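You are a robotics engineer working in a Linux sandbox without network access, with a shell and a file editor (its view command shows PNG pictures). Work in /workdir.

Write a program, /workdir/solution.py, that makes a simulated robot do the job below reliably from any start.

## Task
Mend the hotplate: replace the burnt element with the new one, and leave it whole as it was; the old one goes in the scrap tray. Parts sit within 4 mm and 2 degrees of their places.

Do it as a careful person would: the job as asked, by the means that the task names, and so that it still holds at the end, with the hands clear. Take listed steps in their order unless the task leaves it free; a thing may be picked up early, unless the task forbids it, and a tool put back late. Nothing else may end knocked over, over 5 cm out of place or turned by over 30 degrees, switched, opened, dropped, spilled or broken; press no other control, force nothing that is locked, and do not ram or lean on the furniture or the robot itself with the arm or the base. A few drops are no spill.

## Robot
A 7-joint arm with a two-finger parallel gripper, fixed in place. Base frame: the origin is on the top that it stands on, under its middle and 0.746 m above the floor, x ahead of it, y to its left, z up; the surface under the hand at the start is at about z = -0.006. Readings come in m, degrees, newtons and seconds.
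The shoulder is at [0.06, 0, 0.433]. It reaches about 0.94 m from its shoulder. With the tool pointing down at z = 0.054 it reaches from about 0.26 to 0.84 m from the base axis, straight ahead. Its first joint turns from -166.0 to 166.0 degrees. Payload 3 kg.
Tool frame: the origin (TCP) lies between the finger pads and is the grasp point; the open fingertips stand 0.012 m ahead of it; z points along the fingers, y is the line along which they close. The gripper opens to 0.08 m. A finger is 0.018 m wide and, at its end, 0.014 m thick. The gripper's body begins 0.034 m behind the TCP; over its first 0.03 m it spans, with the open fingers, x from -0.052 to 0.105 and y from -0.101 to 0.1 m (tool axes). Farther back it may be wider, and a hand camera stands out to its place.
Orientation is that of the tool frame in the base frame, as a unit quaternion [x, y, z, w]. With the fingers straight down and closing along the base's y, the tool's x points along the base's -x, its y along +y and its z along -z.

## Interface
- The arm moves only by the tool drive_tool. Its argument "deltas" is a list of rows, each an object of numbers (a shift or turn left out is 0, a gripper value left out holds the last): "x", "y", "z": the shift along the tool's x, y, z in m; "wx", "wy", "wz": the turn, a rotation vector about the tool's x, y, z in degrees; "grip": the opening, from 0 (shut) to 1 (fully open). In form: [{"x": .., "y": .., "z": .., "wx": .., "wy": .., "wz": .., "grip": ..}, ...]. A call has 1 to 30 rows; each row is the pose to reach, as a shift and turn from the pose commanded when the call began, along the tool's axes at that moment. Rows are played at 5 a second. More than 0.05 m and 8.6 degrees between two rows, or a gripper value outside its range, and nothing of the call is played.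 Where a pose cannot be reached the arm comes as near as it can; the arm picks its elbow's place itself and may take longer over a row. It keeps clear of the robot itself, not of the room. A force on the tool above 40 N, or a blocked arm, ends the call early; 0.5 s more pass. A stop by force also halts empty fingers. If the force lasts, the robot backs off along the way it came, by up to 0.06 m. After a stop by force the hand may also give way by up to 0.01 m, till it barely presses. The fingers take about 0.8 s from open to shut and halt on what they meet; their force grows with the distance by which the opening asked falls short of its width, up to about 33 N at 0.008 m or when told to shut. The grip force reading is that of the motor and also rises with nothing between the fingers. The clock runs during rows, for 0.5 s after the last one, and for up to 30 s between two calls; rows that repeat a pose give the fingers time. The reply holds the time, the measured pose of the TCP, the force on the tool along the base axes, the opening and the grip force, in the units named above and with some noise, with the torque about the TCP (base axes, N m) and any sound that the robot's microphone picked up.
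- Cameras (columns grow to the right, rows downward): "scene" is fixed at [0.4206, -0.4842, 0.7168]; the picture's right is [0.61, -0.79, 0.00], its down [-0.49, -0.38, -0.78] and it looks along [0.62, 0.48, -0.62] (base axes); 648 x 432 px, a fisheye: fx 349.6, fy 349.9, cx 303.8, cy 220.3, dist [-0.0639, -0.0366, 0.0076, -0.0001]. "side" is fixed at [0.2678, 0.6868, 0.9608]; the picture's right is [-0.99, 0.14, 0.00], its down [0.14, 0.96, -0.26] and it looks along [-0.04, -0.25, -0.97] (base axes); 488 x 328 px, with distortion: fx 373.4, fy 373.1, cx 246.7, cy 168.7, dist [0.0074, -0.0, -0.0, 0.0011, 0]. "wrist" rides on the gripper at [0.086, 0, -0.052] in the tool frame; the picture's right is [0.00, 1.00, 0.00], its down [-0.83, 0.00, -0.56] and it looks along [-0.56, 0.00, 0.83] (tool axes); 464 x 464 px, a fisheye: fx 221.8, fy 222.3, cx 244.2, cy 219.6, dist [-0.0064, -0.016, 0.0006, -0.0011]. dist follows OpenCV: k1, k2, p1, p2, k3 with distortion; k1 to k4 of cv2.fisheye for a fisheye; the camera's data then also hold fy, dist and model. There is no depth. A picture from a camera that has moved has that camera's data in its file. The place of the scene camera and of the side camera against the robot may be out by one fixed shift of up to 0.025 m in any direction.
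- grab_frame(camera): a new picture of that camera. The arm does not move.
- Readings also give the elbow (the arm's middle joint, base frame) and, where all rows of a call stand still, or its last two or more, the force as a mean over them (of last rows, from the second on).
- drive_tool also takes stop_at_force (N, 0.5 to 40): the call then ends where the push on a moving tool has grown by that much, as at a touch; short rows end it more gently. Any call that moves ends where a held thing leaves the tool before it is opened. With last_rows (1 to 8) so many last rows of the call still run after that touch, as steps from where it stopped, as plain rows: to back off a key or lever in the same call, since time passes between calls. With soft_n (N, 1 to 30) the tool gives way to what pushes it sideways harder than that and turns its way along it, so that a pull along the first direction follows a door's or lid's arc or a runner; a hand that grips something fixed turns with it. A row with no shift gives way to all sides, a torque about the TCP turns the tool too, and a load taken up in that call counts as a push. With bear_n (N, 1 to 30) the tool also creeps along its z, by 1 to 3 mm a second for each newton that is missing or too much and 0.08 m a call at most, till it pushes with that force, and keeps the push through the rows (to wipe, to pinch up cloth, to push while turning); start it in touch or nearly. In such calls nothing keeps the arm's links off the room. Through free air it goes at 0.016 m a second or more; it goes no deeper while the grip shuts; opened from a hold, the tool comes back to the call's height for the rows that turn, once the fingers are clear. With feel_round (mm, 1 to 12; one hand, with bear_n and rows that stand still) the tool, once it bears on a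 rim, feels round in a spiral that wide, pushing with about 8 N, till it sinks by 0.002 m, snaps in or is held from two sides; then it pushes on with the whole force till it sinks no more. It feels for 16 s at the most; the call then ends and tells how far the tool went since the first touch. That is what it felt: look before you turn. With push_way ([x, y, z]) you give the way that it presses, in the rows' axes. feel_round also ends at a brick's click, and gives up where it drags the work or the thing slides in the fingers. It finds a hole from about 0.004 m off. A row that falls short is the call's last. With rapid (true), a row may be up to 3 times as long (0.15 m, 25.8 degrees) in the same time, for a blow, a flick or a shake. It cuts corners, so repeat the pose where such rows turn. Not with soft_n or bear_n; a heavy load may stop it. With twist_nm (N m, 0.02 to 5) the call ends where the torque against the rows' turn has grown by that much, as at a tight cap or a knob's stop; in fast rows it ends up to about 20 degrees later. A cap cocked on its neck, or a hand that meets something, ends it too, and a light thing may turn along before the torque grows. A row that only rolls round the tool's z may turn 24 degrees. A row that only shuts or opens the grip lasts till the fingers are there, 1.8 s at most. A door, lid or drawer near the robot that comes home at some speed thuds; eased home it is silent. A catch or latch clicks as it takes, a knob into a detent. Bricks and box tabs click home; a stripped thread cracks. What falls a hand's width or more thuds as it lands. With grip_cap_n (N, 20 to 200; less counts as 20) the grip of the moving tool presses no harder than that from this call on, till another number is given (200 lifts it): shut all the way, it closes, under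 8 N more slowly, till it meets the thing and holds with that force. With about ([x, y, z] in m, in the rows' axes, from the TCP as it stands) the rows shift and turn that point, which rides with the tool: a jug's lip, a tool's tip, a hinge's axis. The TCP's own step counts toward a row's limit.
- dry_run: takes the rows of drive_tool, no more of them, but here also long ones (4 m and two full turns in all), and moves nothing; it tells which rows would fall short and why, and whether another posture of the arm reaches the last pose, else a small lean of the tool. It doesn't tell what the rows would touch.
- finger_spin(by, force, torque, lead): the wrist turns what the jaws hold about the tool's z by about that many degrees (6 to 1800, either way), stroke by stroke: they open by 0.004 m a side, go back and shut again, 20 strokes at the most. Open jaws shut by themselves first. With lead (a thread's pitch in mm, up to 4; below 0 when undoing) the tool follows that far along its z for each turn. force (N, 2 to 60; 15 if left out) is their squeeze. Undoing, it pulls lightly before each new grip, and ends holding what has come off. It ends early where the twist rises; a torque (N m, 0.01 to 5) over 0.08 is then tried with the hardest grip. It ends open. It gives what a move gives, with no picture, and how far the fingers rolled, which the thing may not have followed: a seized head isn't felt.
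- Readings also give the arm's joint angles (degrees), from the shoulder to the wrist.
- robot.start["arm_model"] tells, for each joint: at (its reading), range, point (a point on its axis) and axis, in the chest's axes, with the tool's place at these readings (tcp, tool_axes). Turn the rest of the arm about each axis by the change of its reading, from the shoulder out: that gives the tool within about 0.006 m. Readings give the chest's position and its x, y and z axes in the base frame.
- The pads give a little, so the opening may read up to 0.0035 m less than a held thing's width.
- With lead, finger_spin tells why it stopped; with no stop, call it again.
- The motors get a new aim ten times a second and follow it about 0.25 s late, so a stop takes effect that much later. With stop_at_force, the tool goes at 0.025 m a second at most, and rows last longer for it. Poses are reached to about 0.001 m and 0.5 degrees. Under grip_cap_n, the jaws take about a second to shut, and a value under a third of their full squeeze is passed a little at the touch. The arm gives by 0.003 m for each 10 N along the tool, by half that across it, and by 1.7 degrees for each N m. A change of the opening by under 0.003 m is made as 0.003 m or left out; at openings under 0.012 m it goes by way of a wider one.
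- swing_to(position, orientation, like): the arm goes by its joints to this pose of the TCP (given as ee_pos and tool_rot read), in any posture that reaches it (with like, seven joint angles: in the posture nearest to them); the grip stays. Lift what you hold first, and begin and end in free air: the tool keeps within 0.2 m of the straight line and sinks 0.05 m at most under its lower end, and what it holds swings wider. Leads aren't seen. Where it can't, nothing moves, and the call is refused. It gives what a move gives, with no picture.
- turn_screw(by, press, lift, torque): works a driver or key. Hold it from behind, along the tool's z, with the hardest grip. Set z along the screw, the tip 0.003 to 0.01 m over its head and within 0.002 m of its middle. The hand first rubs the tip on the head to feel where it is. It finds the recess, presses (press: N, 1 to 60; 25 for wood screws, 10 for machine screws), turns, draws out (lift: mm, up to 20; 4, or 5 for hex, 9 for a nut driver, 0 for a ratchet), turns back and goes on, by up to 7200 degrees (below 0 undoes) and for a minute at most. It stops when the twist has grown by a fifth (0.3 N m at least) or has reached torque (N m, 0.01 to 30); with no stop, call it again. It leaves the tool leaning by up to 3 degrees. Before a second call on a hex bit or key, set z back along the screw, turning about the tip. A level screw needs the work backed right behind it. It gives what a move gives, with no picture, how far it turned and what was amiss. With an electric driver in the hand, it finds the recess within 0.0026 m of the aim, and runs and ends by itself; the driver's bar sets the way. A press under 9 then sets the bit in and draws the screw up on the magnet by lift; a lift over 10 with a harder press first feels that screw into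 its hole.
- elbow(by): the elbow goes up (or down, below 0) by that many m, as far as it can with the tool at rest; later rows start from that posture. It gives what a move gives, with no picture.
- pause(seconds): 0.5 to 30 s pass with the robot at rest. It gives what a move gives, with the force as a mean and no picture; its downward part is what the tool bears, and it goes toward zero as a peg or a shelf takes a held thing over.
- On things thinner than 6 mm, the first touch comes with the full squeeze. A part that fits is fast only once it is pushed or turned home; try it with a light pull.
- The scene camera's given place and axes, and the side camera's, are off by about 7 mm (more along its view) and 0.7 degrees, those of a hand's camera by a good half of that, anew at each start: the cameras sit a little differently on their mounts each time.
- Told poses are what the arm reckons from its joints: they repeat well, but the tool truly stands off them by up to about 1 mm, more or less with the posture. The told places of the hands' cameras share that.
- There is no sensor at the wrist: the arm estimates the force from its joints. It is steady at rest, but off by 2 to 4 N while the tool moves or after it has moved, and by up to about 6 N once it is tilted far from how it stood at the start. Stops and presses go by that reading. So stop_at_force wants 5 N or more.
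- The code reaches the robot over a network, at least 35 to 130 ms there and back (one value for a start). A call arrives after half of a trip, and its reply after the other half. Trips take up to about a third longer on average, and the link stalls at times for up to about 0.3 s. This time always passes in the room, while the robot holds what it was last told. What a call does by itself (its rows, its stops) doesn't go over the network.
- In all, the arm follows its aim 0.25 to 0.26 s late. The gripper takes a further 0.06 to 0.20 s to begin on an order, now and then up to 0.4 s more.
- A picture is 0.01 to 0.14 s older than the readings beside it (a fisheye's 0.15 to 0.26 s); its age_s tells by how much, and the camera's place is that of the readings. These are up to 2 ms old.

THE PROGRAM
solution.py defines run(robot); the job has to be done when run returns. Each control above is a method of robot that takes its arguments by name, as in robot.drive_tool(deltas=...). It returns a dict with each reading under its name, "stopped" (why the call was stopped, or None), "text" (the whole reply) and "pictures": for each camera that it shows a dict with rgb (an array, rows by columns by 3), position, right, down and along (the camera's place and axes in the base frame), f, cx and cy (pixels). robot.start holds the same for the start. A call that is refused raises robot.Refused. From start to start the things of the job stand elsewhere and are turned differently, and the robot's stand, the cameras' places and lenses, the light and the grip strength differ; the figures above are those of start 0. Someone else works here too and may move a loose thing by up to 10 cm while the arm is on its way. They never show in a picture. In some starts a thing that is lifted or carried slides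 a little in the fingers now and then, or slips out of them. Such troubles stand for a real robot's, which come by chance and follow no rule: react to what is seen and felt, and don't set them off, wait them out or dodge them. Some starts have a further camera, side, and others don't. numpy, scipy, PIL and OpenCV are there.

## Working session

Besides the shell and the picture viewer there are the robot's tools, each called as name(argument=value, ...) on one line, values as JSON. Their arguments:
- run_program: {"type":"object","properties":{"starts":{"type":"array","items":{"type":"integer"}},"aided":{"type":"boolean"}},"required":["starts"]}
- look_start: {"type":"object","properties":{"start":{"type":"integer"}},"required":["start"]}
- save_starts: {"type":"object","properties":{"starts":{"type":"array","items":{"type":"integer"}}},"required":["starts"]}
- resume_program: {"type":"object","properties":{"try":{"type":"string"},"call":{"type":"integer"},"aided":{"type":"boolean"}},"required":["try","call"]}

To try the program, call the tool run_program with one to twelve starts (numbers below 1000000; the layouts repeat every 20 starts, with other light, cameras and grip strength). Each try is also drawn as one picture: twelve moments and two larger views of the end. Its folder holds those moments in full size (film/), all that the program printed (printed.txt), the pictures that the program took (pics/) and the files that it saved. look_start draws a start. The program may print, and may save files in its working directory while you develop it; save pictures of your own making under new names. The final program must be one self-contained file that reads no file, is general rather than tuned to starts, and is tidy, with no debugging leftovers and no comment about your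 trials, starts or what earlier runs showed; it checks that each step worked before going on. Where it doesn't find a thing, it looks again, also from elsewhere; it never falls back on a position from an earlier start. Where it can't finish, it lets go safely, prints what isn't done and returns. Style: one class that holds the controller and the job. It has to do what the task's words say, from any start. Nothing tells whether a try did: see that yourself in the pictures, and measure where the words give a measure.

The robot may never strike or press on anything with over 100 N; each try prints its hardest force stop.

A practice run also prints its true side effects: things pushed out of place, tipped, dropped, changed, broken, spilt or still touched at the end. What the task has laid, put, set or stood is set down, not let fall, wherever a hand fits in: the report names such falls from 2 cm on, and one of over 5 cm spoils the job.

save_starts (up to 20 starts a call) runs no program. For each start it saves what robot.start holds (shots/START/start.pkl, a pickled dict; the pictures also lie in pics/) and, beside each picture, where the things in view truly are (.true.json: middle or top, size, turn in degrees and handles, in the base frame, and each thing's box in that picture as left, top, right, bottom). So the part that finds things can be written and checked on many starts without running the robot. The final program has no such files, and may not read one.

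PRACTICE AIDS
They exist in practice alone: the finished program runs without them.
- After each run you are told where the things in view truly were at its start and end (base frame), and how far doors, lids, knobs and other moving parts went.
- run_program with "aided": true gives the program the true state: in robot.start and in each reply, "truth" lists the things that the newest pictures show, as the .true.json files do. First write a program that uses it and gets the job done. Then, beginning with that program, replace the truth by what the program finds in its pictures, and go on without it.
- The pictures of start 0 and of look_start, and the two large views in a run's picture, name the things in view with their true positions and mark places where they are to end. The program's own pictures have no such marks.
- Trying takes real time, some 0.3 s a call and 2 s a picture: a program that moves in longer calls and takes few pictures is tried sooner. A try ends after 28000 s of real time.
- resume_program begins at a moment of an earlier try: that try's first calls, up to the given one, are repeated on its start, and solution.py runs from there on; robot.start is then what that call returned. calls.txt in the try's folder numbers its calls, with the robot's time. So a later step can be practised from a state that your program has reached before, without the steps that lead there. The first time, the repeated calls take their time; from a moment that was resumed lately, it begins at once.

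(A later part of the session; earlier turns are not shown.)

View /workdir/pics/m.png

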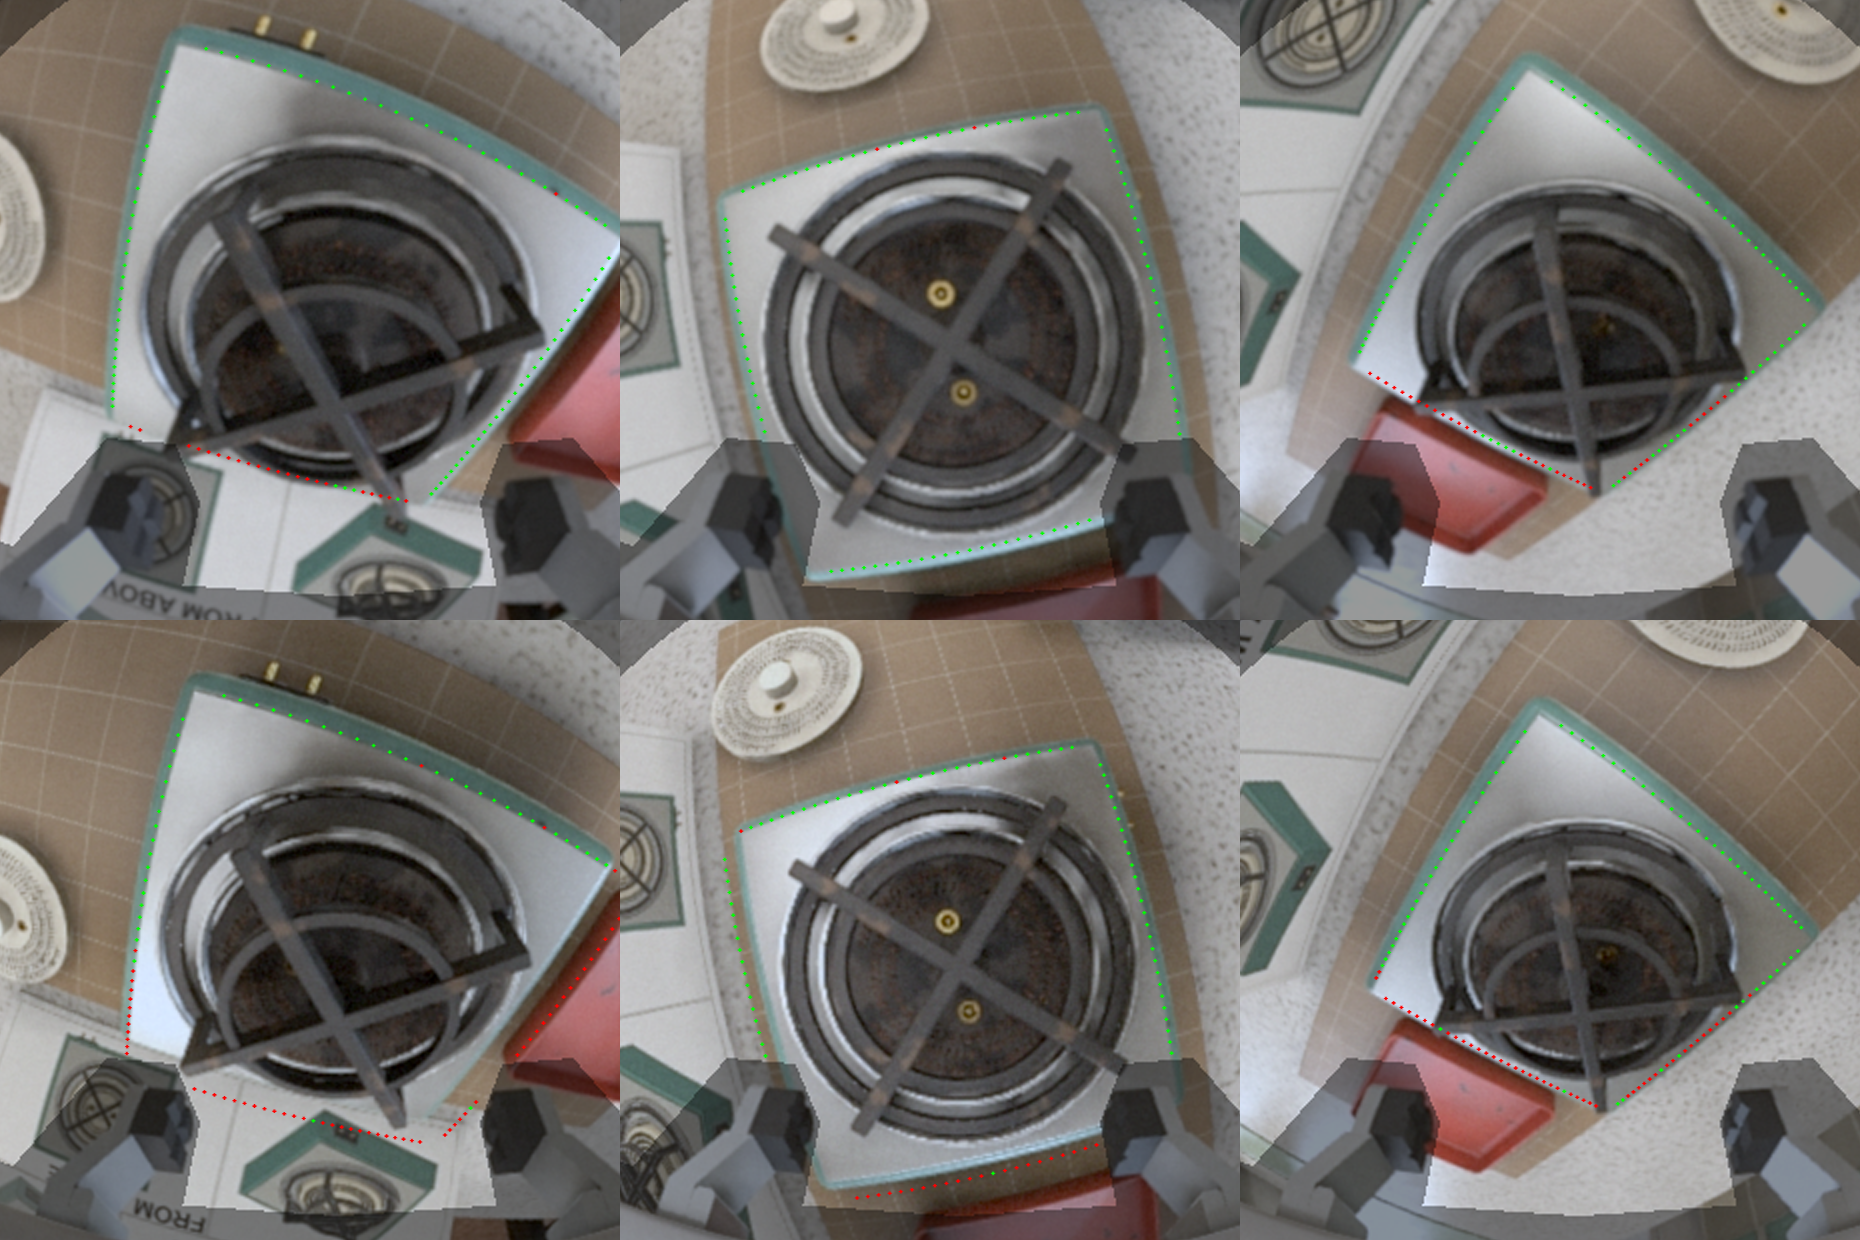

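```bash
cd /workdir && ls && cat vision.py
```

```text
base.py
cam.py
col.py
e1.py
e2.py
e3.py
e4.py
info.py
mont.py
mounts.pkl
pics
runs
shots
solution.py
start0
t1.py
t2.py
tr.py
tv.py
vision.py
"""Mend the hotplate: grid off, burnt element into the scrap tray, new element in, grid back on.

Things are found in the wrist camera's pictures by fitting models of their edges. A pose is a 4 x 4
matrix in the base frame; lengths are in m, angles in degrees, forces in N.
"""
from types import SimpleNamespace as Record

import cv2
import numpy as np
from scipy.spatial.transform import Rotation

UP = np.array([0.0, 0.0, 1.0])

# Measures of the parts. A part's origin is the middle of its foot. The case's origin is the middle
# of its steel top, with x along the pins and away from the tray, and y toward the leaflet.
CASE_HALF, CASE_HEIGHT, STEEL_HALF, RING_TOP = 0.105, 0.058, 0.101, 0.011
TRAY_HALF, TRAY_HEIGHT, TRAY_FLOOR = 0.08, 0.028, 0.004
BOARD_HALF, BOARD_HEIGHT = (0.34, 0.145), 0.009
DISC_RADIUS, DISC_TOP, KNOB_RADIUS, KNOB_TOP = 0.06, 0.012, 0.013, 0.027
SOCKET_OFFSET, SOCKET_RADIUS, SOCKET_TOP = 0.022, 0.005, 0.0125
GRID_RADIUS, GRID_TOP, BAR_HALF, BAR_FOOT = 0.081, 0.043, 0.003, 0.031
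FOOT_RING, UPPER_RING = (0.075, 0.081, 0.0, 0.006), (0.047, 0.052, 0.036, 0.042)


# ---------------------------------------------------------------- geometry

def turn(axis, degrees):
    return Rotation.from_euler(axis, degrees, degrees=True).as_matrix()


def wrap(angle, period=360.0):
    return (angle + period / 2) % period - period / 2


def make_pose(place, axes=np.eye(3)):
    """One pose, or a stack of poses from a stack of places."""
    pose = np.zeros(np.shape(place)[:-1] + (4, 4))
    pose[..., :3, :3], pose[..., :3, 3], pose[..., 3, 3] = axes, place, 1.0
    return pose


def transform(pose, points):
    """Points given in a pose's frame, in the frame that the pose is given in."""
    points = np.asarray(points, float)
    if pose.ndim == 2:
        return points @ pose[:3, :3].T + pose[:3, 3]
    return points @ pose[:, :3, :3].transpose(0, 2, 1) + pose[:, None, :3, 3]


def nudged(pose, step):
    """The pose shifted by step[:3] and turned about its origin by the rotation vector step[3:]."""
    axes = Rotation.from_rotvec(step[..., 3:], degrees=True).as_matrix() @ pose[..., :3, :3]
    return make_pose(pose[..., :3, 3] + step[..., :3], axes)


def offset(pose, origin):
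    """The step that nudges origin to pose."""
    spin = Rotation.from_matrix(pose[:3, :3] @ origin[:3, :3].T).as_rotvec(degrees=True)
    return np.r_[pose[:3, 3] - origin[:3, 3], spin]


def yaw_of(pose):
    return np.degrees(np.arctan2(pose[1, 0] - pose[0, 1], pose[0, 0] + pose[1, 1]))


def tilt_of(pose):
    return np.degrees(np.arccos(np.clip(pose[2, 2], -1, 1)))


def spun(pose, degrees):
    """The pose turned about its own z."""
    return pose @ make_pose(np.zeros(3), turn('z', degrees))


def compass(count):
    """Level unit vectors, evenly spread."""
    angles = (np.arange(count) + 0.5) * 2 * np.pi / count
    return np.c_[np.cos(angles), np.sin(angles), np.zeros(count)]


def ramp(value, zero, one):
    return np.clip((value - zero) / (one - zero), 0, 1)


# ---------------------------------------------------------------- models of the things

# What changes across an edge, going outward: one signed mix of red, green and blue, or two mixes
# that count whatever their sign.
BRIGHTER = np.array([[0.33, 0.34, 0.33]])
GREENER = np.array([[-2.0, 1.5, 0.5]])
BLUER = np.array([[-0.4, 0.0, 1.4]])
DIFFERENT = np.array([[0.5, 0.5, 0.5], [2.5, 0.0, -2.5]])


def edge(points, side, face, always=False):
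    """Rows of edge samples: place, direction, the normals of the two faces that meet there, and
    whether the edge also shows where it is no part of the outline."""
    side, face = (np.broadcast_to(normal, points.shape) for normal in (side, face))
    return np.c_[points, np.cross(side, face), side, face, np.full(len(points), always)]


def circle(radius, height, count, face=UP, inward=False, always=False, middle=0.0):
    out = compass(count)
    return edge(out * radius + [middle, 0, height], -out if inward else out, face, always)


def fourfold(rows, start=0):
    """Points or edge samples, repeated at quarter turns."""
    copies = []
    for angle in range(start, start + 360, 90):
        copy = np.array(rows, float)
        for column in range(0, copy.shape[1] - 2, 3):
            copy[:, column:column + 3] = copy[:, column:column + 3] @ turn('z', angle).T
        copies.append(copy)
    return np.vstack(copies)


def square(half, height, count, always=False):
    points = np.linspace([half, -0.88 * half, height], [half, 0.88 * half, height], count)
    return fourfold(edge(points, [1, 0, 0], UP, always))


def case_model():
    return Record(colour='green', period=90, knob=False, edges=[(square(STEEL_HALF, 0, 30, True), GREENER)],
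                  inside=square(CASE_HALF - 0.001, -0.001, 7)[:, :3], outside=square(0.091, 0, 7)[:, :3])


def tray_model():
    foot = square(TRAY_HALF - 0.002, 0, 15) * np.r_[np.ones(11), -1, 1]
    return Record(colour='red', period=90, knob=False,
                  edges=[(np.vstack([square(TRAY_HALF, TRAY_HEIGHT - 0.001, 15), foot]), GREENER / 3)],
                  inside=square(0.07, 0.02, 7)[:, :3], outside=square(0.095, 0.02, 7)[:, :3])


def element_model(burnt):
    rims = [circle(DISC_RADIUS, DISC_TOP, 90, always=not burnt), circle(DISC_RADIUS, 0, 60, -UP)]
    if burnt:
        edges = [(np.vstack(rims), BRIGHTER)]
    else:
        sockets = [circle(SOCKET_RADIUS, SOCKET_TOP, 20, always=True, middle=x)
                   for x in (-SOCKET_OFFSET, SOCKET_OFFSET)]
        edges = [(np.vstack([rims[0], circle(KNOB_RADIUS, KNOB_TOP, 24, always=True)]), DIFFERENT),
                 (np.vstack(sockets), BLUER)]
    ring = compass(20)
    return Record(colour='dark' if burnt else 'cream', period=0, knob=True, edges=edges,
                  inside=np.vstack([ring * 0.054, ring[::2] * 0.034]) + UP * DISC_TOP,
                  outside=np.vstack([ring, ring[::2]]) * 0.069 + UP * 0.008)


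def grid_model():
    rims = [circle(radius, height, count, face, inward)
            for (inner, outer, foot, top), count in ((FOOT_RING, 56), (UPPER_RING, 32))
            for radius, inward in ((inner, True), (outer, False)) for height, face in ((foot, -UP), (top, UP))]
    rims = np.vstack(rims)
    rims = rims[abs(abs(rims[:, 0]) - abs(rims[:, 1])) > 0.012]
    bars = [edge(np.linspace([0.014, y * BAR_HALF, z], [far, y * BAR_HALF, z], 14), [0, y, 0], face)
            for y in (-1, 1) for z, face, far in ((GRID_TOP, UP, 0.078), (BAR_FOOT, -UP, 0.07))]
    legs = [edge(np.linspace([GRID_RADIUS, y * BAR_HALF, 0.012], [GRID_RADIUS, y * BAR_HALF, 0.04], 5),
                 [0, y, 0], [1, 0, 0]) for y in (-1, 1)]
    spoke = np.linspace([0.025, 0, 0.039], [0.076, 0, 0.039], 4)
    beside = np.array([0, 0.012, 0])
    ring = compass(16)
    return Record(colour='dark', period=90, knob=False,
                  edges=[(np.vstack([rims, fourfold(np.vstack(bars + legs), 45)]), BRIGHTER)],
                  inside=np.vstack([fourfold(np.vstack([spoke, spoke]), 45)] + 2 * [ring * 0.078 + UP * 0.004]),
                  outside=np.vstack([fourfold(np.vstack([spoke + beside, spoke - beside]), 45),
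                                     ring * 0.094 + UP * 0.004, ring * 0.067 + UP * 0.004]))


MODELS = {'case': case_model(), 'tray': tray_model(), 'grid': grid_model(),
          'burnt element': element_model(True), 'new element': element_model(False)}


# ---------------------------------------------------------------- pictures

def pixels(lens, points):
    """Columns and rows of points given in the camera's frame."""
    x, y, z = points[..., 0], points[..., 1], points[..., 2]
    k = np.r_[lens.get('dist', []), np.zeros(5)]
    if lens.get('model') == 'fisheye':
        across = np.sqrt(x * x + y * y) + 1e-9
        angle = np.minimum(np.arctan2(across, z), 1.4)
        a2 = angle * angle
        scale = angle * (1 + a2 * (k[0] + a2 * (k[1] + a2 * (k[2] + a2 * k[3])))) / across
        u, v = x * scale, y * scale
    else:
        z = np.maximum(z, 0.6 * np.hypot(x, y) + 1e-9)
        x, y = x / z, y / z
        r2 = x * x + y * y
        scale = 1 + r2 * (k[0] + r2 * (k[1] + r2 * k[4]))
        u = x * scale + 2 * k[2] * x * y + k[3] * (r2 + 2 * x * x)
        v = y * scale + 2 * k[3] * x * y + k[2] * (r2 + 2 * y * y)
    return np.stack([lens['cx'] + lens['f'] * u, lens['cy'] + lens.get('fy', lens['f']) * v], -1)


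def project(view, points, camera=None):
    camera = view.camera if camera is None else camera
    return pixels(view.lens, (points - camera[:3, 3]) @ camera[:3, :3])


def sample(image, at):
    """An image's values at a two-dimensional array of pixel places."""
    return cv2.remap(image, at.astype(np.float32), None, cv2.INTER_LINEAR)


def clear_sight(lens, camera_in_tool, width):
    """1 where the picture shows the room, 0 on the hand and outside the lens's circle."""
    rows, columns = lens['rgb'].shape[:2]
    mask = np.zeros((rows, columns), np.uint8)
    radius = max(rows, columns) * (0.475 if lens.get('model') == 'fisheye' else 1)
    cv2.circle(mask, (columns // 2, rows // 2), int(radius), 1, -1)
    solids = [[[x, side * (width / 2 + y), z] for x in (-0.012, 0.012)
               for y, z in ((-0.002, 0.014), (0.017, 0.014), (0.033, -0.03), (-0.002, -0.04), (0.033, -0.04))]
              for side in (-1, 1)]
    solids += [[[x, y + dy, -0.033] for x in (-0.3, 0.04) for dy in (0, 0.02)] + [[0, y, -0.2], [0, y + 0.02, -0.2]]
               for y in np.arange(-0.16, 0.15, 0.02)]
    for corners in solids:
        at = pixels(lens, transform(np.linalg.inv(camera_in_tool), corners))
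        cv2.fillConvexPoly(mask, cv2.convexHull(at.round().astype(np.int32)), 0)
    return mask.astype(np.float32)


def make_view(picture, tool, width, mount):
    """A white-balanced wrist picture with its camera's pose; mount corrects the pose as told."""
    axes = Rotation.from_matrix(np.c_[picture['right'], picture['down'], picture['along']]).as_matrix()
    told = make_pose(picture['position'], axes)
    clear = clear_sight(picture, np.linalg.inv(tool) @ told @ mount, width)
    rgb = picture['rgb'].astype(np.float32)
    shown = rgb[clear > 0]
    pale = shown[np.ptp(shown, axis=1) <= 0.35 * shown.max(1)]
    pale = pale if len(pale) > 1000 else shown
    white = np.median(pale[pale[:, 2] >= np.percentile(pale[:, 2], 50)], axis=0)
    return Record(lens=picture, told=told, camera=told @ mount, clear=clear, rgb=rgb / (white + 1), maps={})


def colour_map(view, colour, blur):
    """Three layers: how like the colour a pixel is, a tone whose step by 1 is a clear contrast, and clear sight."""
    if (colour, blur) not in view.maps:
        red, green, blue = cv2.split(np.log(cv2.GaussianBlur(view.rgb, (0, 0), 0.8) + 0.05))
        light, warm = (red + green + blue) / 3, red - blue
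        if colour == 'green':
            like = tone = ramp(green - red, 0.04, 0.16) * ramp(light, -1.8, -1.4) * ramp(green - blue, -0.1, 0)
        elif colour == 'red':
            like = tone = ramp(red - 2 * green + blue, 0.15, 0.45) * ramp(red - green, 0.2, 0.4)
        elif colour == 'dark':
            like, tone = ramp(light, -0.3, -0.8), -light / 0.6
        elif colour == 'brass':
            like = tone = ramp(warm - cv2.blur(warm, (25, 25)), 0, 0.5)
        else:
            like = ramp(warm, -0.04, 0.05) * ramp(warm, 0.38, 0.26) * ramp(light, -1.2, -0.8)
            tone = warm / 0.12
        layers = cv2.merge([like, tone])
        if colour in ('green', 'dark'):
            layers = cv2.dilate(layers, np.ones((2 * int(blur) + 1,) * 2))
        view.maps[colour, blur] = np.dstack([cv2.GaussianBlur(layers, (0, 0), blur), view.clear])
    return view.maps[colour, blur]


# ---------------------------------------------------------------- finding things

def likeness(model, poses, views, blur):
    """For each pose, 0 to 1: the thing's colour shows within its outline and stands out from what is round it."""
    scores = []
    for batch in np.array_split(poses, len(poses) // 4000 + 1):
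        points = [transform(batch, probe) for probe in (model.inside, model.outside)]
        total, seen = 0.0, 0.0
        for view in views:
            inside, outside = (sample(colour_map(view, model.colour, blur), project(view, p)) for p in points)
            step = inside[..., 1] - outside[..., 1]
            step = np.clip(abs(step) if model.colour == 'cream' else step, 0, 1)
            clear = inside[..., 2] * outside[..., 2]
            total, seen = total + (clear * inside[..., 0] * step).mean(1), seen + clear.mean(1)
        scores.append(total / np.maximum(seen + 0.1, 0.5))
    return np.concatenate(scores)


def lattice(model, middle, reach, heights, step=0.012):
    """Level poses that cover a round patch."""
    line = np.arange(-np.floor(reach / step), reach / step) * step
    places = np.array([[middle[0] + x, middle[1] + y, z] for x in line for y in line for z in heights
                       if x * x + y * y <= reach * reach])
    return np.concatenate([make_pose(places, turn('z', yaw)) for yaw in range(0, model.period or 1, 10)])


def best_apart(poses, scores, count, apart):
    """The best poses, no two of them nearer together than apart."""
    scores, chosen = scores.copy(), []
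    while len(chosen) < count and scores.max() > 0:
        chosen.append(poses[scores.argmax()])
        scores[np.linalg.norm(poses[:, :3, 3] - chosen[-1][:3, 3], axis=1) < apart] = 0
    return chosen


def climb(model, pose, views, spread):
    """Better a pose's likeness by ever smaller random steps."""
    random = np.random.default_rng(0)
    for scale, blur in ((1, 3), (0.7, 3), (0.5, 1.5), (0.35, 1.5), (0.2, 0.9), (0.12, 0.9)):
        steps = random.normal(size=(300, 6)) * spread * scale
        steps[0] = 0
        scores = likeness(model, nudged(pose, steps), views, blur)
        pose = nudged(pose, steps[np.argsort(-scores)[:8]].mean(0))
    return pose


def match_edges(model, pose, view, reach):
    """Seek each visible edge sample across its edge, up to reach pixels away. Gives rows of: the
    sample's place on the thing, the pixel found, the edge's normal in the picture, a weight."""
    eye = transform(np.linalg.inv(pose), view.camera[:3, 3])
    steps = np.arange(-reach - 1.5, reach + 1.6, 0.5)
    matches = [np.zeros((0, 8))]
    for rows, change in model.edges:
        sight = eye - rows[:, :3]
        side, face = ((sight * rows[:, c:c + 3]).sum(1) > 0 for c in (6, 9))
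        visible = np.where(rows[:, 12] > 0, face, side != face)
        if model.knob:
            for height in (0.018, 0.023, KNOB_TOP - 0.0005):
                crossing = rows[:, :2] + sight[:, :2] * ((height - rows[:, 2]) / sight[:, 2])[:, None]
                visible &= (rows[:, 2] > height) | (np.linalg.norm(crossing, axis=1) > KNOB_RADIUS + 0.0015)
        rows = rows[visible]
        if not len(rows):
            continue
        outward = rows[:, 6:9] + rows[:, 9:12] * (1 - rows[:, 12:])
        at, ahead, out = (project(view, transform(pose, rows[:, :3] + 1e-4 * way)) for way in (0, rows[:, 3:6], outward))
        along = (ahead - at) / (np.linalg.norm(ahead - at, axis=1, keepdims=True) + 1e-12)
        normal = along[:, ::-1] * [1, -1]
        normal *= np.sign((normal * (out - at)).sum(1))[:, None]
        line = at[:, None] + normal[:, None] * steps[:, None]
        profile = sum(sample(view.rgb, line + along[:, None] * shift) for shift in (-1.2, 0, 1.2)) / 3
        slope = (profile[:, 4:] - profile[:, :-4]) @ change.T
        slope = slope[..., 0] if len(change) == 1 else np.linalg.norm(slope, axis=2)
        slope /= profile.mean((1, 2))[:, None] + 0.1
        before, here, after = slope[:, :-2], slope[:, 1:-1], slope[:, 2:]
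        peaks = np.where((here >= before) & (here > after), here, 0)
        pick = np.arange(len(rows)), (np.sqrt(peaks.clip(0)) * np.exp(-0.7 * (steps[3:-3] / reach) ** 2)).argmax(1)
        bend = np.minimum(before[pick] - 2 * here[pick] + after[pick], -1e-9)
        shift = steps[3:-3][pick[1]] + np.clip(0.25 * (before[pick] - after[pick]) / bend, -0.5, 0.5)
        clear = sample(view.clear, line).min(1) > 0.9
        matches.append(np.c_[rows[:, :3], at + normal * shift[:, None], normal, ramp(peaks[pick], 0.03, 0.12)][clear])
    return np.vstack(matches)


def misses(matches, pose, view, camera=None):
    """By how many pixels the model's edges miss those found."""
    return ((project(view, transform(pose, matches[:, :3]), camera) - matches[:, 3:5]) * matches[:, 5:7]).sum(1)


def solve(errors, weights, values, spread, tolerance):
    """Robust least squares for values that are expected within spread of zero."""
    probes = np.diag(spread * 1e-3)
    start = errors(values)
    slopes = np.array([(errors(values + probe) - start) * 1e3 for probe in probes]).T
    change = np.zeros(len(values))
    for _ in range(6):
        trust = weights / (1 + ((start + slopes @ change) / tolerance) ** 2) ** 2 / tolerance ** 2
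        change = -np.linalg.solve(slopes.T * trust @ slopes + np.eye(len(values)),
                                  slopes.T @ (trust * start) + values / spread)
    return values + change * spread


def support(model, pose, views):
    """The share of the thing's visible edges that the pictures bear out."""
    matches = [match_edges(model, pose, view, 3) for view in views]
    hits = np.concatenate([m[:, 7] * ramp(abs(misses(m, pose, v)), 1.5, 0.5) for m, v in zip(matches, views)])
    return hits.sum() / max(len(hits), 40)


def fit(model, guess, views, spread, reaches=(7, 5, 3, 2, 2)):
    """The pose near guess whose edges lie best on those in the views."""
    step = np.zeros(6)
    for reach in reaches:
        matches = [match_edges(model, nudged(guess, step), view, reach) for view in views]

        def errors(values):
            pose = nudged(guess, values)
            return np.concatenate([misses(m, pose, v) for m, v in zip(matches, views)])

        step = solve(errors, np.vstack(matches)[:, 7], step, spread, reach / 2)
    return nudged(guess, step)


def fit_mount(cases, views):
    """How the camera sits on its mount, and the case's pose, from views of the case from several sides."""
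    guess, values = cases[-1], np.zeros(12)
    spread = np.r_[0.02, 0.02, 0.02, 0.1, 0.1, 5, np.full(3, 0.002), np.full(3, 0.12)]
    matches = [match_edges(MODELS['case'], case, view, 2) for case, view in zip(cases, views)]

    def errors(values):
        case, mount = nudged(guess, values[:6]), nudged(np.eye(4), values[6:])
        return np.concatenate([misses(m, case, v, v.told @ mount) for m, v in zip(matches, views)])

    for tolerance in (20, 4, 1.5, 1):
        values = solve(errors, np.vstack(matches)[:, 7], values, spread, tolerance)
    return nudged(np.eye(4), values[6:]), nudged(guess, values[:6])
```

```bash
cd /workdir && cat base.py e3.py tv.py t1.py t2.py mont.py tr.py cam.py; ls runs
```

```text
import numpy as np, cv2, pickle
from scipy.spatial.transform import Rotation as Rot
DOWN=np.diag([-1.,1,-1])
def Rz(d): return Rot.from_euler('z',d,degrees=True).as_matrix()
def Ry(d): return Rot.from_euler('y',d,degrees=True).as_matrix()
def att(yaw,pitch=0):
    # pitch>0 turns the camera's view toward straight down
    return Rz(yaw)@Ry(pitch)@DOWN
class B:
    def __init__(s,robot):
        s.r=robot; s.last=robot.start; s.p=np.array(s.last['ee_pos']); s.R=Rot.from_quat(s.last['tool_rot']).as_matrix(); s.n=0
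        s.T={}; s.upd(robot.start)
    def upd(s,r):
        for t in r.get('truth',None) or []:
            o=s.T.get(t['name']); s.T[t['name']]=t
            if o and t['name'] in ('hotplate case','scrap tray','pan grid','new element','burnt element','hotplate leaflet') and np.linalg.norm(np.subtract(o['centre'],t['centre']))>.004 and (s.last['width']>.04 or np.linalg.norm(np.subtract(s.last['ee_pos'],t['centre']))>.04): print('MOVED',s.last['t'],t['name'],o['centre'],o['yaw'],t['centre'],t['yaw'],t['tilt'],'hand',s.last['ee_pos'])
    def move(s,p=None,R=None,grip=None,step=0.04,hold=0,**kw):
        p=s.p if p is None else np.array(p,float); R=s.R if R is None else R
        while True:
            d=s.R.T@(p-s.p); w=Rot.from_matrix(s.R.T@R).as_rotvec(degrees=True)
            n=max(1,int(np.ceil(max(np.linalg.norm(d)/step,np.linalg.norm(w)/8))))
            m=min(n,30-hold)
            rows=[dict(zip(['x','y','z','wx','wy','wz'],map(float,np.r_[d,w]*(i+1)/n))) for i in range(m)]
            rows+=[dict(rows[-1]) for _ in range(hold)]
            if grip is not None:
                for r in rows: r['grip']=grip
            r=s.r.drive_tool(deltas=rows,**kw); s.last=r; s.upd(r)
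            if r.get('heard'): print('HEARD',r['heard'])
            if r['stopped']:
                print('STOP',r['stopped']); s.p=np.array(r['ee_pos']); s.R=Rot.from_quat(r['tool_rot']).as_matrix(); return r
            s.p=s.p+s.R@d*m/n; s.R=s.R@Rot.from_rotvec(w*m/n,degrees=True).as_matrix()
            if m==n: return r
    def show(s,tag=''):
        r=s.last
        e=Rot.from_matrix(Rot.from_quat(r['tool_rot']).as_matrix()@s.R.T).as_rotvec(degrees=True)
        print(tag,'t',r['t'],'pos',r['ee_pos'],'err',np.round((np.array(r['ee_pos'])-s.p)*1000,1),np.round(e,2),'F',r['contact_force'],'T',r['ft_torque'],'w',r['width'],r['grasp_force'],r['joint angles'])
    def pic(s,tag,cam='wrist'):
        r=s.r.grab_frame(camera=cam); s.upd(r)
        pickle.dump(dict(r,T=dict(s.T)),open(f'{tag}.pkl','wb')); return r
    def view(s,target,yaw,pitch,dist):
        R=att(yaw,pitch); al=R@np.array([-0.5623,0,0.8269]); c=np.array(target)-al*dist
        return c-R@np.array([0.086,0,-0.052]),R
import sys
def wrap(a): return (a+180)%360-180
def az(p): return np.degrees(np.arctan2(p[1],p[0]-0.06))
HAND=np.array([[x,y,-z] for z in (0.034,0.07,0.11) for x,y in [(-.04,-.1),(.04,-.1),(-.04,.1),(.04,.1),(-.052,0),(-.04,.05),(-.04,-.05),(.04,.05),(.04,-.05),(.108,-.02),(.108,.02)]])
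def boxd(P,lo,hi):
    q=np.maximum(np.array(lo)-P,P-np.array(hi)); return (np.linalg.norm(np.maximum(q,0),axis=-1)+np.minimum(q.max(-1),0)).min()
def run(robot):
    out=sys.stdout; sys.stdout=open('log.txt','w')
    try: run2(robot)
    except SystemError: pass
    finally: sys.stdout.close(); sys.stdout=out
def run2(robot):
    b=B(robot); T=b.T; b.yaw=0
    g=T['pan grid']; c=np.array(g['centre']); cy=g['yaw']; z0=g['foot_top_z'][0]; c[2]=z0
    def at(p,z): return np.array([p[0],p[1],z0+z])
    def tr(n): t=b.T[n]; print('   ',n,t['centre'],t['yaw'],t['tilt'],t['foot_top_z'],'hand',np.round(b.p,4),round(b.yaw,1))
    def clear(p,y):
        P=p+HAND@att(y).T; Q=(P-c)@Rz(cy)
        return min(boxd(P,[-.2,-.145,0],[.145,.225,.1]),boxd(Q,[-.105,-.105,-.07],[.105,.105,.008]),((0.15+0.5*(Q[:,2]+.067)-Q[:,1])*.89).min())
    def cost(p,y):
        r=y-az(p); return ((r-30)/120)**2+max(0,-85-r,r-175)*.3+(max(0,.025-clear(p,y))/.008)**2
    def go(p,y,tilt=0,**k):
        while abs(y-b.yaw)>150:
            b.yaw=(y+b.yaw)/2; b.move((b.p+p)/2,att(b.yaw))
        b.yaw=y; r=b.move(p,att(y,tilt),**k)
        if r['stopped'] and 'as much as' not in r['stopped']:
            b.show('x'); b.pic('x0'); b.move(b.p+[0,0,.06]); b.move(grip=1); b.pic('x1'); [tr(n) for n in ('pan grid','new element','burnt element')]; raise SystemError('lost')
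        e=np.array(r['ee_pos'])-b.p
        if np.linalg.norm(e)>.0007 and not k.get('stop_at_force'): print('resync',e.round(4)); b.p=b.p+e
        return r
    go(np.r_[b.p[:2],max(b.p[2],.33)],0)
    cands=[(c+Rz(cy)@[x,-.265,0]) for x in np.arange(-.3,.31,.03)]
    def pc(p):
        r=np.hypot(p[0]-.06,p[1]); return np.linalg.norm(p-c)*5+max(0,.38-r)*40+max(0,.14-boxd(p[None],[-.2,-.145,0],[.145,.225,.1]))*60
    _,pk,Y=min(((pc(p)+cost(at(p,-.025),y)+cost(at(c,.04),y),tuple(p),y) for p in cands for y in cy+90*np.arange(-6,7)))
    go(at(c,.25),Y,hold=1); b.pic('c0')
    a=az(c)
    for i,(y,t,d) in enumerate([(a-45,0,.2),(a+10,34,.2),(a+60,0,.24),(a+135,0,.2)]):
        p,R=b.view(c,y,t,d); go(p,y,t,hold=1); b.show('cal'); b.pic(f'c{i+1}')
    go(at(c,.09),Y,hold=1); b.pic('g0')
    go(at(c,.065),Y,grip=.6); go(at(c,.042),Y,stop_at_force=8); b.move(grip=0,hold=1); b.show('shut'); b.pic('g1')
    go(at(c,.07),Y,step=.01); b.show('up'); b.pic('g2'); tr('pan grid')
    go(at(pk,.07),Y,step=.03); go(at(pk,-.012),Y); b.show('over'); b.pic('g3'); tr('pan grid')
    go(at(pk,-.032),Y,step=.002,stop_at_force=6); b.show('set')
    b.move(grip=0.55,hold=1); go(at(pk,.04),Y); b.move(grip=1); b.pic('g4'); tr('pan grid')
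    t=np.array(T['hotplate scrap']['top'])
    _,Yb=min((cost(at(c,.027),y)+cost(at(t,-.027),y),y) for y in cy+45*np.arange(-12,13))
    go(at(pk,.08),Y); go(at(t,.08),Yb,hold=1); b.pic('t0'); go(at(c,.065),Yb,hold=1); b.pic('b0')
    go(at(c,.05),Yb,grip=.6); go(at(c,.0255),Yb,stop_at_force=8); b.move(grip=0,hold=1); b.show('shut'); b.pic('b1')
    go(at(c,.055),Yb,step=.006); b.show('up'); b.pic('b2'); tr('burnt element')
    t=np.array(T['hotplate scrap']['top'])
    go(at(t,.055),Yb,step=.03); go(at(t,.005),Yb); b.show('over'); b.pic('b3'); tr('burnt element')
    go(at(t,-.035),Yb,step=.003,stop_at_force=6); b.show('set'); b.move(grip=0.6,hold=1); go(at(t,.08),Yb,grip=1,hold=1); b.pic('t1'); tr('burnt element')
    go(at(c,.15),Yb,hold=1); b.pic('o')
    for k in range(3):
        e=T['new element']; n=np.array(e['centre']); tr('new element')
        _,Yn,Yi=min((cost(at(n,-.031),y)+cost(at(c,.027),y+d)+np.sin(np.radians(y-e['yaw']))**4,y,y+d) for y in e['yaw']+10*np.arange(-54,55) for d in wrap(cy-e['yaw'])+np.array([-360,0,360]))
        if k==0: go(at(c,.05),Yi,hold=1); b.pic('w0'); go(at(c,.08),Yi)
        go(at(n,.08),Yn,hold=1); b.pic('n0'); go(at(n,.0),Yn,hold=1); b.show('n'); b.pic('n1'); tr('new element')
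        if np.linalg.norm(np.array(T['new element']['centre'])-n)<.002: break
        go(at(n,.08),Yn)
    print('clear',clear(at(n,-.031),Yn),Yn-az(n),Yi-az(c))
    go(at(n,-.01),Yn,grip=.6); go(at(n,-.0325),Yn,stop_at_force=8); b.move(grip=0,hold=1); b.show('shut'); b.pic('n2'); tr('new element')
    go(at(n,.055),Yn,step=.02); b.show('up'); b.pic('n3'); tr('new element')
    go(at(c,.055),Yi,step=.03); go(at(c,.043),Yi,hold=1); b.show('over'); b.pic('n4'); tr('new element')
    go(at(c,.02),Yi,step=.0015,stop_at_force=8); b.show('ins'); tr('new element'); b.pic('n5')
    p0=b.p.copy()
    for i in range(8):
        r=b.move(b.p-[0,0,.0015],step=.001,hold=2); b.show('push')
        if r.get('heard') or r['contact_force'][2]>31: break
    tr('new element'); b.move(p0)
    b.move(grip=0.6,hold=1); go(at(c,.07),Yi,grip=1,hold=1); b.pic('n6'); tr('new element')
    for k in range(3):
        e=T['pan grid']; pk=np.array(e['centre']); Yg=Y+wrap(e['yaw']-cy)
        go(at(pk,.08),Yg,hold=1); b.pic('p0'); go(at(pk,.02),Yg,hold=1); b.pic('p1'); tr('pan grid')
        if np.linalg.norm(np.array(T['pan grid']['centre'])-pk)<.002: break
    go(at(pk,0),Yg,grip=.6); go(at(pk,-.025),Yg,stop_at_force=8); b.move(grip=0,hold=1); b.show('shut')
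    go(at(pk,.08),Yg,step=.02); b.show('up'); go(at(c,.08),Y,step=.03); go(at(c,.06),Y,hold=1); b.show('over'); b.pic('p2'); tr('pan grid')
    go(at(c,.035),Y,step=.002,stop_at_force=8); b.show('set'); b.move(b.p-[0,0,.008],step=.001,hold=2); b.show('gpush'); b.move(b.p+[0,0,.008]); b.move(grip=0.55,hold=1); go(at(c,.1),Y); b.move(grip=1); b.pic('p3'); tr('pan grid'); tr('new element'); print('goal',c,cy)
    go(at(c,.2),Y)
from vision import *
import pickle,glob,os,time
np.set_printoptions(precision=2,suppress=True,linewidth=200)
NOM=make_pose([0.086,0,-0.052],np.c_[[0,1,0],[-.8269,0,-.5623],[-.5623,0,.8269]])
LEVEL=np.array([.01,.01,.005,.05,.05,6]); FREE=np.array([.01,.01,.01,8,8,6])
def lv(run,n,mount=np.eye(4),w=.08):
    d=pickle.load(open(f'{run}/{n}.pkl','rb')); p=d['pictures']['wrist']
    told=make_pose(p['position'],np.c_[p['right'],p['down'],p['along']])
    v=make_view(p,told@np.linalg.inv(NOM),w,mount); v.T=d['T']; return v
NAMES={'case':'hotplate case','grid':'pan grid','tray':'scrap tray'}
def tp(T,k):
    t=T[NAMES.get(k,k)]; R=turn('z',t['yaw']); c=np.array(t['centre'])
    c=c+{'case':R@[0,.0055,.0235],'grid':-UP*.0215,'tray':-UP*.014}.get(k,-UP*.0135)
    return make_pose(c,R)
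def draw(v,items,sc=2):
    im=cv2.resize((255*np.clip(v.rgb/1.6,0,1)**.7*(.6+.4*v.clear[...,None])).astype(np.uint8),None,fx=sc,fy=sc,interpolation=cv2.INTER_CUBIC)
    for k,p in items:
        m=match_edges(MODELS[k],p,v,3); e=misses(m,p,v)
        for a,w,x in zip(project(v,transform(p,m[:,:3])),m[:,7],e):
            cv2.circle(im,tuple((((a+.5)*sc-.5)*16).round().astype(int).tolist()),20,(0,255,0) if w>.5 and abs(x)<1 else (255,0,0),-1,cv2.LINE_AA,4)
    return im
RUNS=sorted(glob.glob('runs/004*')+glob.glob('runs/010*'))
from tv import *
M={}
for r in RUNS:
    vs=[lv(r,n) for n in ['c1','c2','c3','c4']]; t=tp(vs[-1].T,'case'); m=MODELS['case']
    t0=time.time(); cs=[]
    for v in vs:
        L=lattice(m,t[:3,3]+[.03,.02,0],.15,[.06]); p=best_apart(L,likeness(m,L,[v],3),1,.02)[0]
        cs.append(fit(m,climb(m,p,[v],LEVEL),[v],LEVEL))
    mount,c=fit_mount(cs,vs); M[r]=mount,c
    vs=[lv(r,n,mount) for n in ['c1','c2','c3','c4','g0','c0']]
    e=[np.std(misses(mm[mm[:,7]>.9],c,v)) for v in vs for mm in [match_edges(m,c,v,2)]]
    c2=fit(m,c,vs[4:5],LEVEL)
    print(r[5:],offset(mount,np.eye(4))*[1e3,1e3,1e3,1,1,1],'err',(c-t)[:3,3]*1e3,round(wrap(yaw_of(c)-yaw_of(t),90),2),'g0',(c2-c)[:3,3]*1e3,np.array([support(m,c,[v]) for v in vs]),np.array(e[:4]))
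pickle.dump(M,open('mounts.pkl','wb'))
from tv import *; from mont import mont
ims=[]
for r in ['runs/004_start0','runs/010_start28']:
    vs=[lv(r,n) for n in ['c1','c2','c3']]; t=tp(vs[-1].T,'case'); m=MODELS['case']
    for v in vs:
        L=lattice(m,t[:3,3]+[.03,.02,0],.15,[.06]); sc=likeness(m,L,[v],3); p=best_apart(L,sc,1,.02)[0]
        q=climb(m,p,[v],LEVEL); c=fit(m,q,[v],LEVEL); print(sc.max(),(p-t)[:3,3]*1e3,(q-t)[:3,3]*1e3,(c-t)[:3,3]*1e3,support(m,c,[v]))
        ims.append(draw(v,[('case',c)])[100:720,150:770])
mont(ims,3,'pics/m.png')
import pickle,sys,cv2,numpy as np
def load(run,n): return pickle.load(open(f'{run}/{n}.pkl','rb'))['pictures']['wrist']
def mont(ims,nc,out):
    ims=list(ims)
    while len(ims)%nc: ims.append(ims[0]*0)
    cv2.imwrite(out,np.vstack([np.hstack(ims[i:i+nc]) for i in range(0,len(ims),nc)])[...,::-1])
if __name__=='__main__':
    run=sys.argv[1]; sc=float(sys.argv[2]); nc=int(sys.argv[3])
    mont([cv2.resize(load(run,n)['rgb'],None,fx=sc,fy=sc,interpolation=cv2.INTER_CUBIC) for n in sys.argv[4:]],nc,'pics/m.png')
import json,pickle
def truth(s):
    T={}
    for c in ['scene','wrist','side']:
        try:
            for t in json.load(open(f'shots/{s}/pics/000_{c}.true.json'))['things']: T[t['name']]=t
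        except FileNotFoundError: pass
    return T
def start(s): return pickle.load(open(f'shots/{s}/start.pkl','rb'))
import numpy as np,cv2
def project(c,P):
    d=np.asarray(P,float)-np.asarray(c['position'])
    x,y,z=d@np.asarray(c['right']),d@np.asarray(c['down']),d@np.asarray(c['along'])
    k=c['dist']
    if c['model']=='fisheye':
        r=np.hypot(x,y)+1e-12; t=np.arctan2(r,z); t2=t*t
        s=t*(1+t2*(k[0]+t2*(k[1]+t2*(k[2]+t2*k[3]))))/r
        u,v=x*s,y*s
    else:
        a,b=x/z,y/z; r2=a*a+b*b; s=1+r2*(k[0]+r2*(k[1]+r2*k[4]))
        u=a*s+2*k[2]*a*b+k[3]*(r2+2*a*a); v=b*s+k[2]*(r2+2*b*b)+2*k[3]*a*b
    return np.stack([c['cx']+c['f']*u,c['cy']+c['fy']*v],-1)
def plane(c,o,ex,ey,w,h,res):
    a=np.arange(-w/2,w/2,res); b=np.arange(-h/2,h/2,res)
    P=np.array(o)+a[None,:,None]*np.array(ex)+b[:,None,None]*np.array(ey)
    m=project(c,P).astype(np.float32)
    return cv2.remap(c['rgb'],m[...,0],m[...,1],cv2.INTER_CUBIC)
def top(c,o,yaw,w,res):
    a=np.radians(yaw); return plane(c,o,[np.cos(a),np.sin(a),0],[np.sin(a),-np.cos(a),0],w,w,res)
def gam(i,g=0.55): return (255*(i/255.)**g).astype(np.uint8)
002_start0
003_start0
004_start0
004_start1
004_start10
004_start13
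004_start14
004_start15
004_start2
004_start3
004_start7
004_start9
005_start1
006_start1
007_start0
008_start0
009_start0
010_start14
010_start22
010_start24
010_start25
010_start26
010_start27
010_start28
010_start30
010_start31
010_start36
010_start37
010_start39
```

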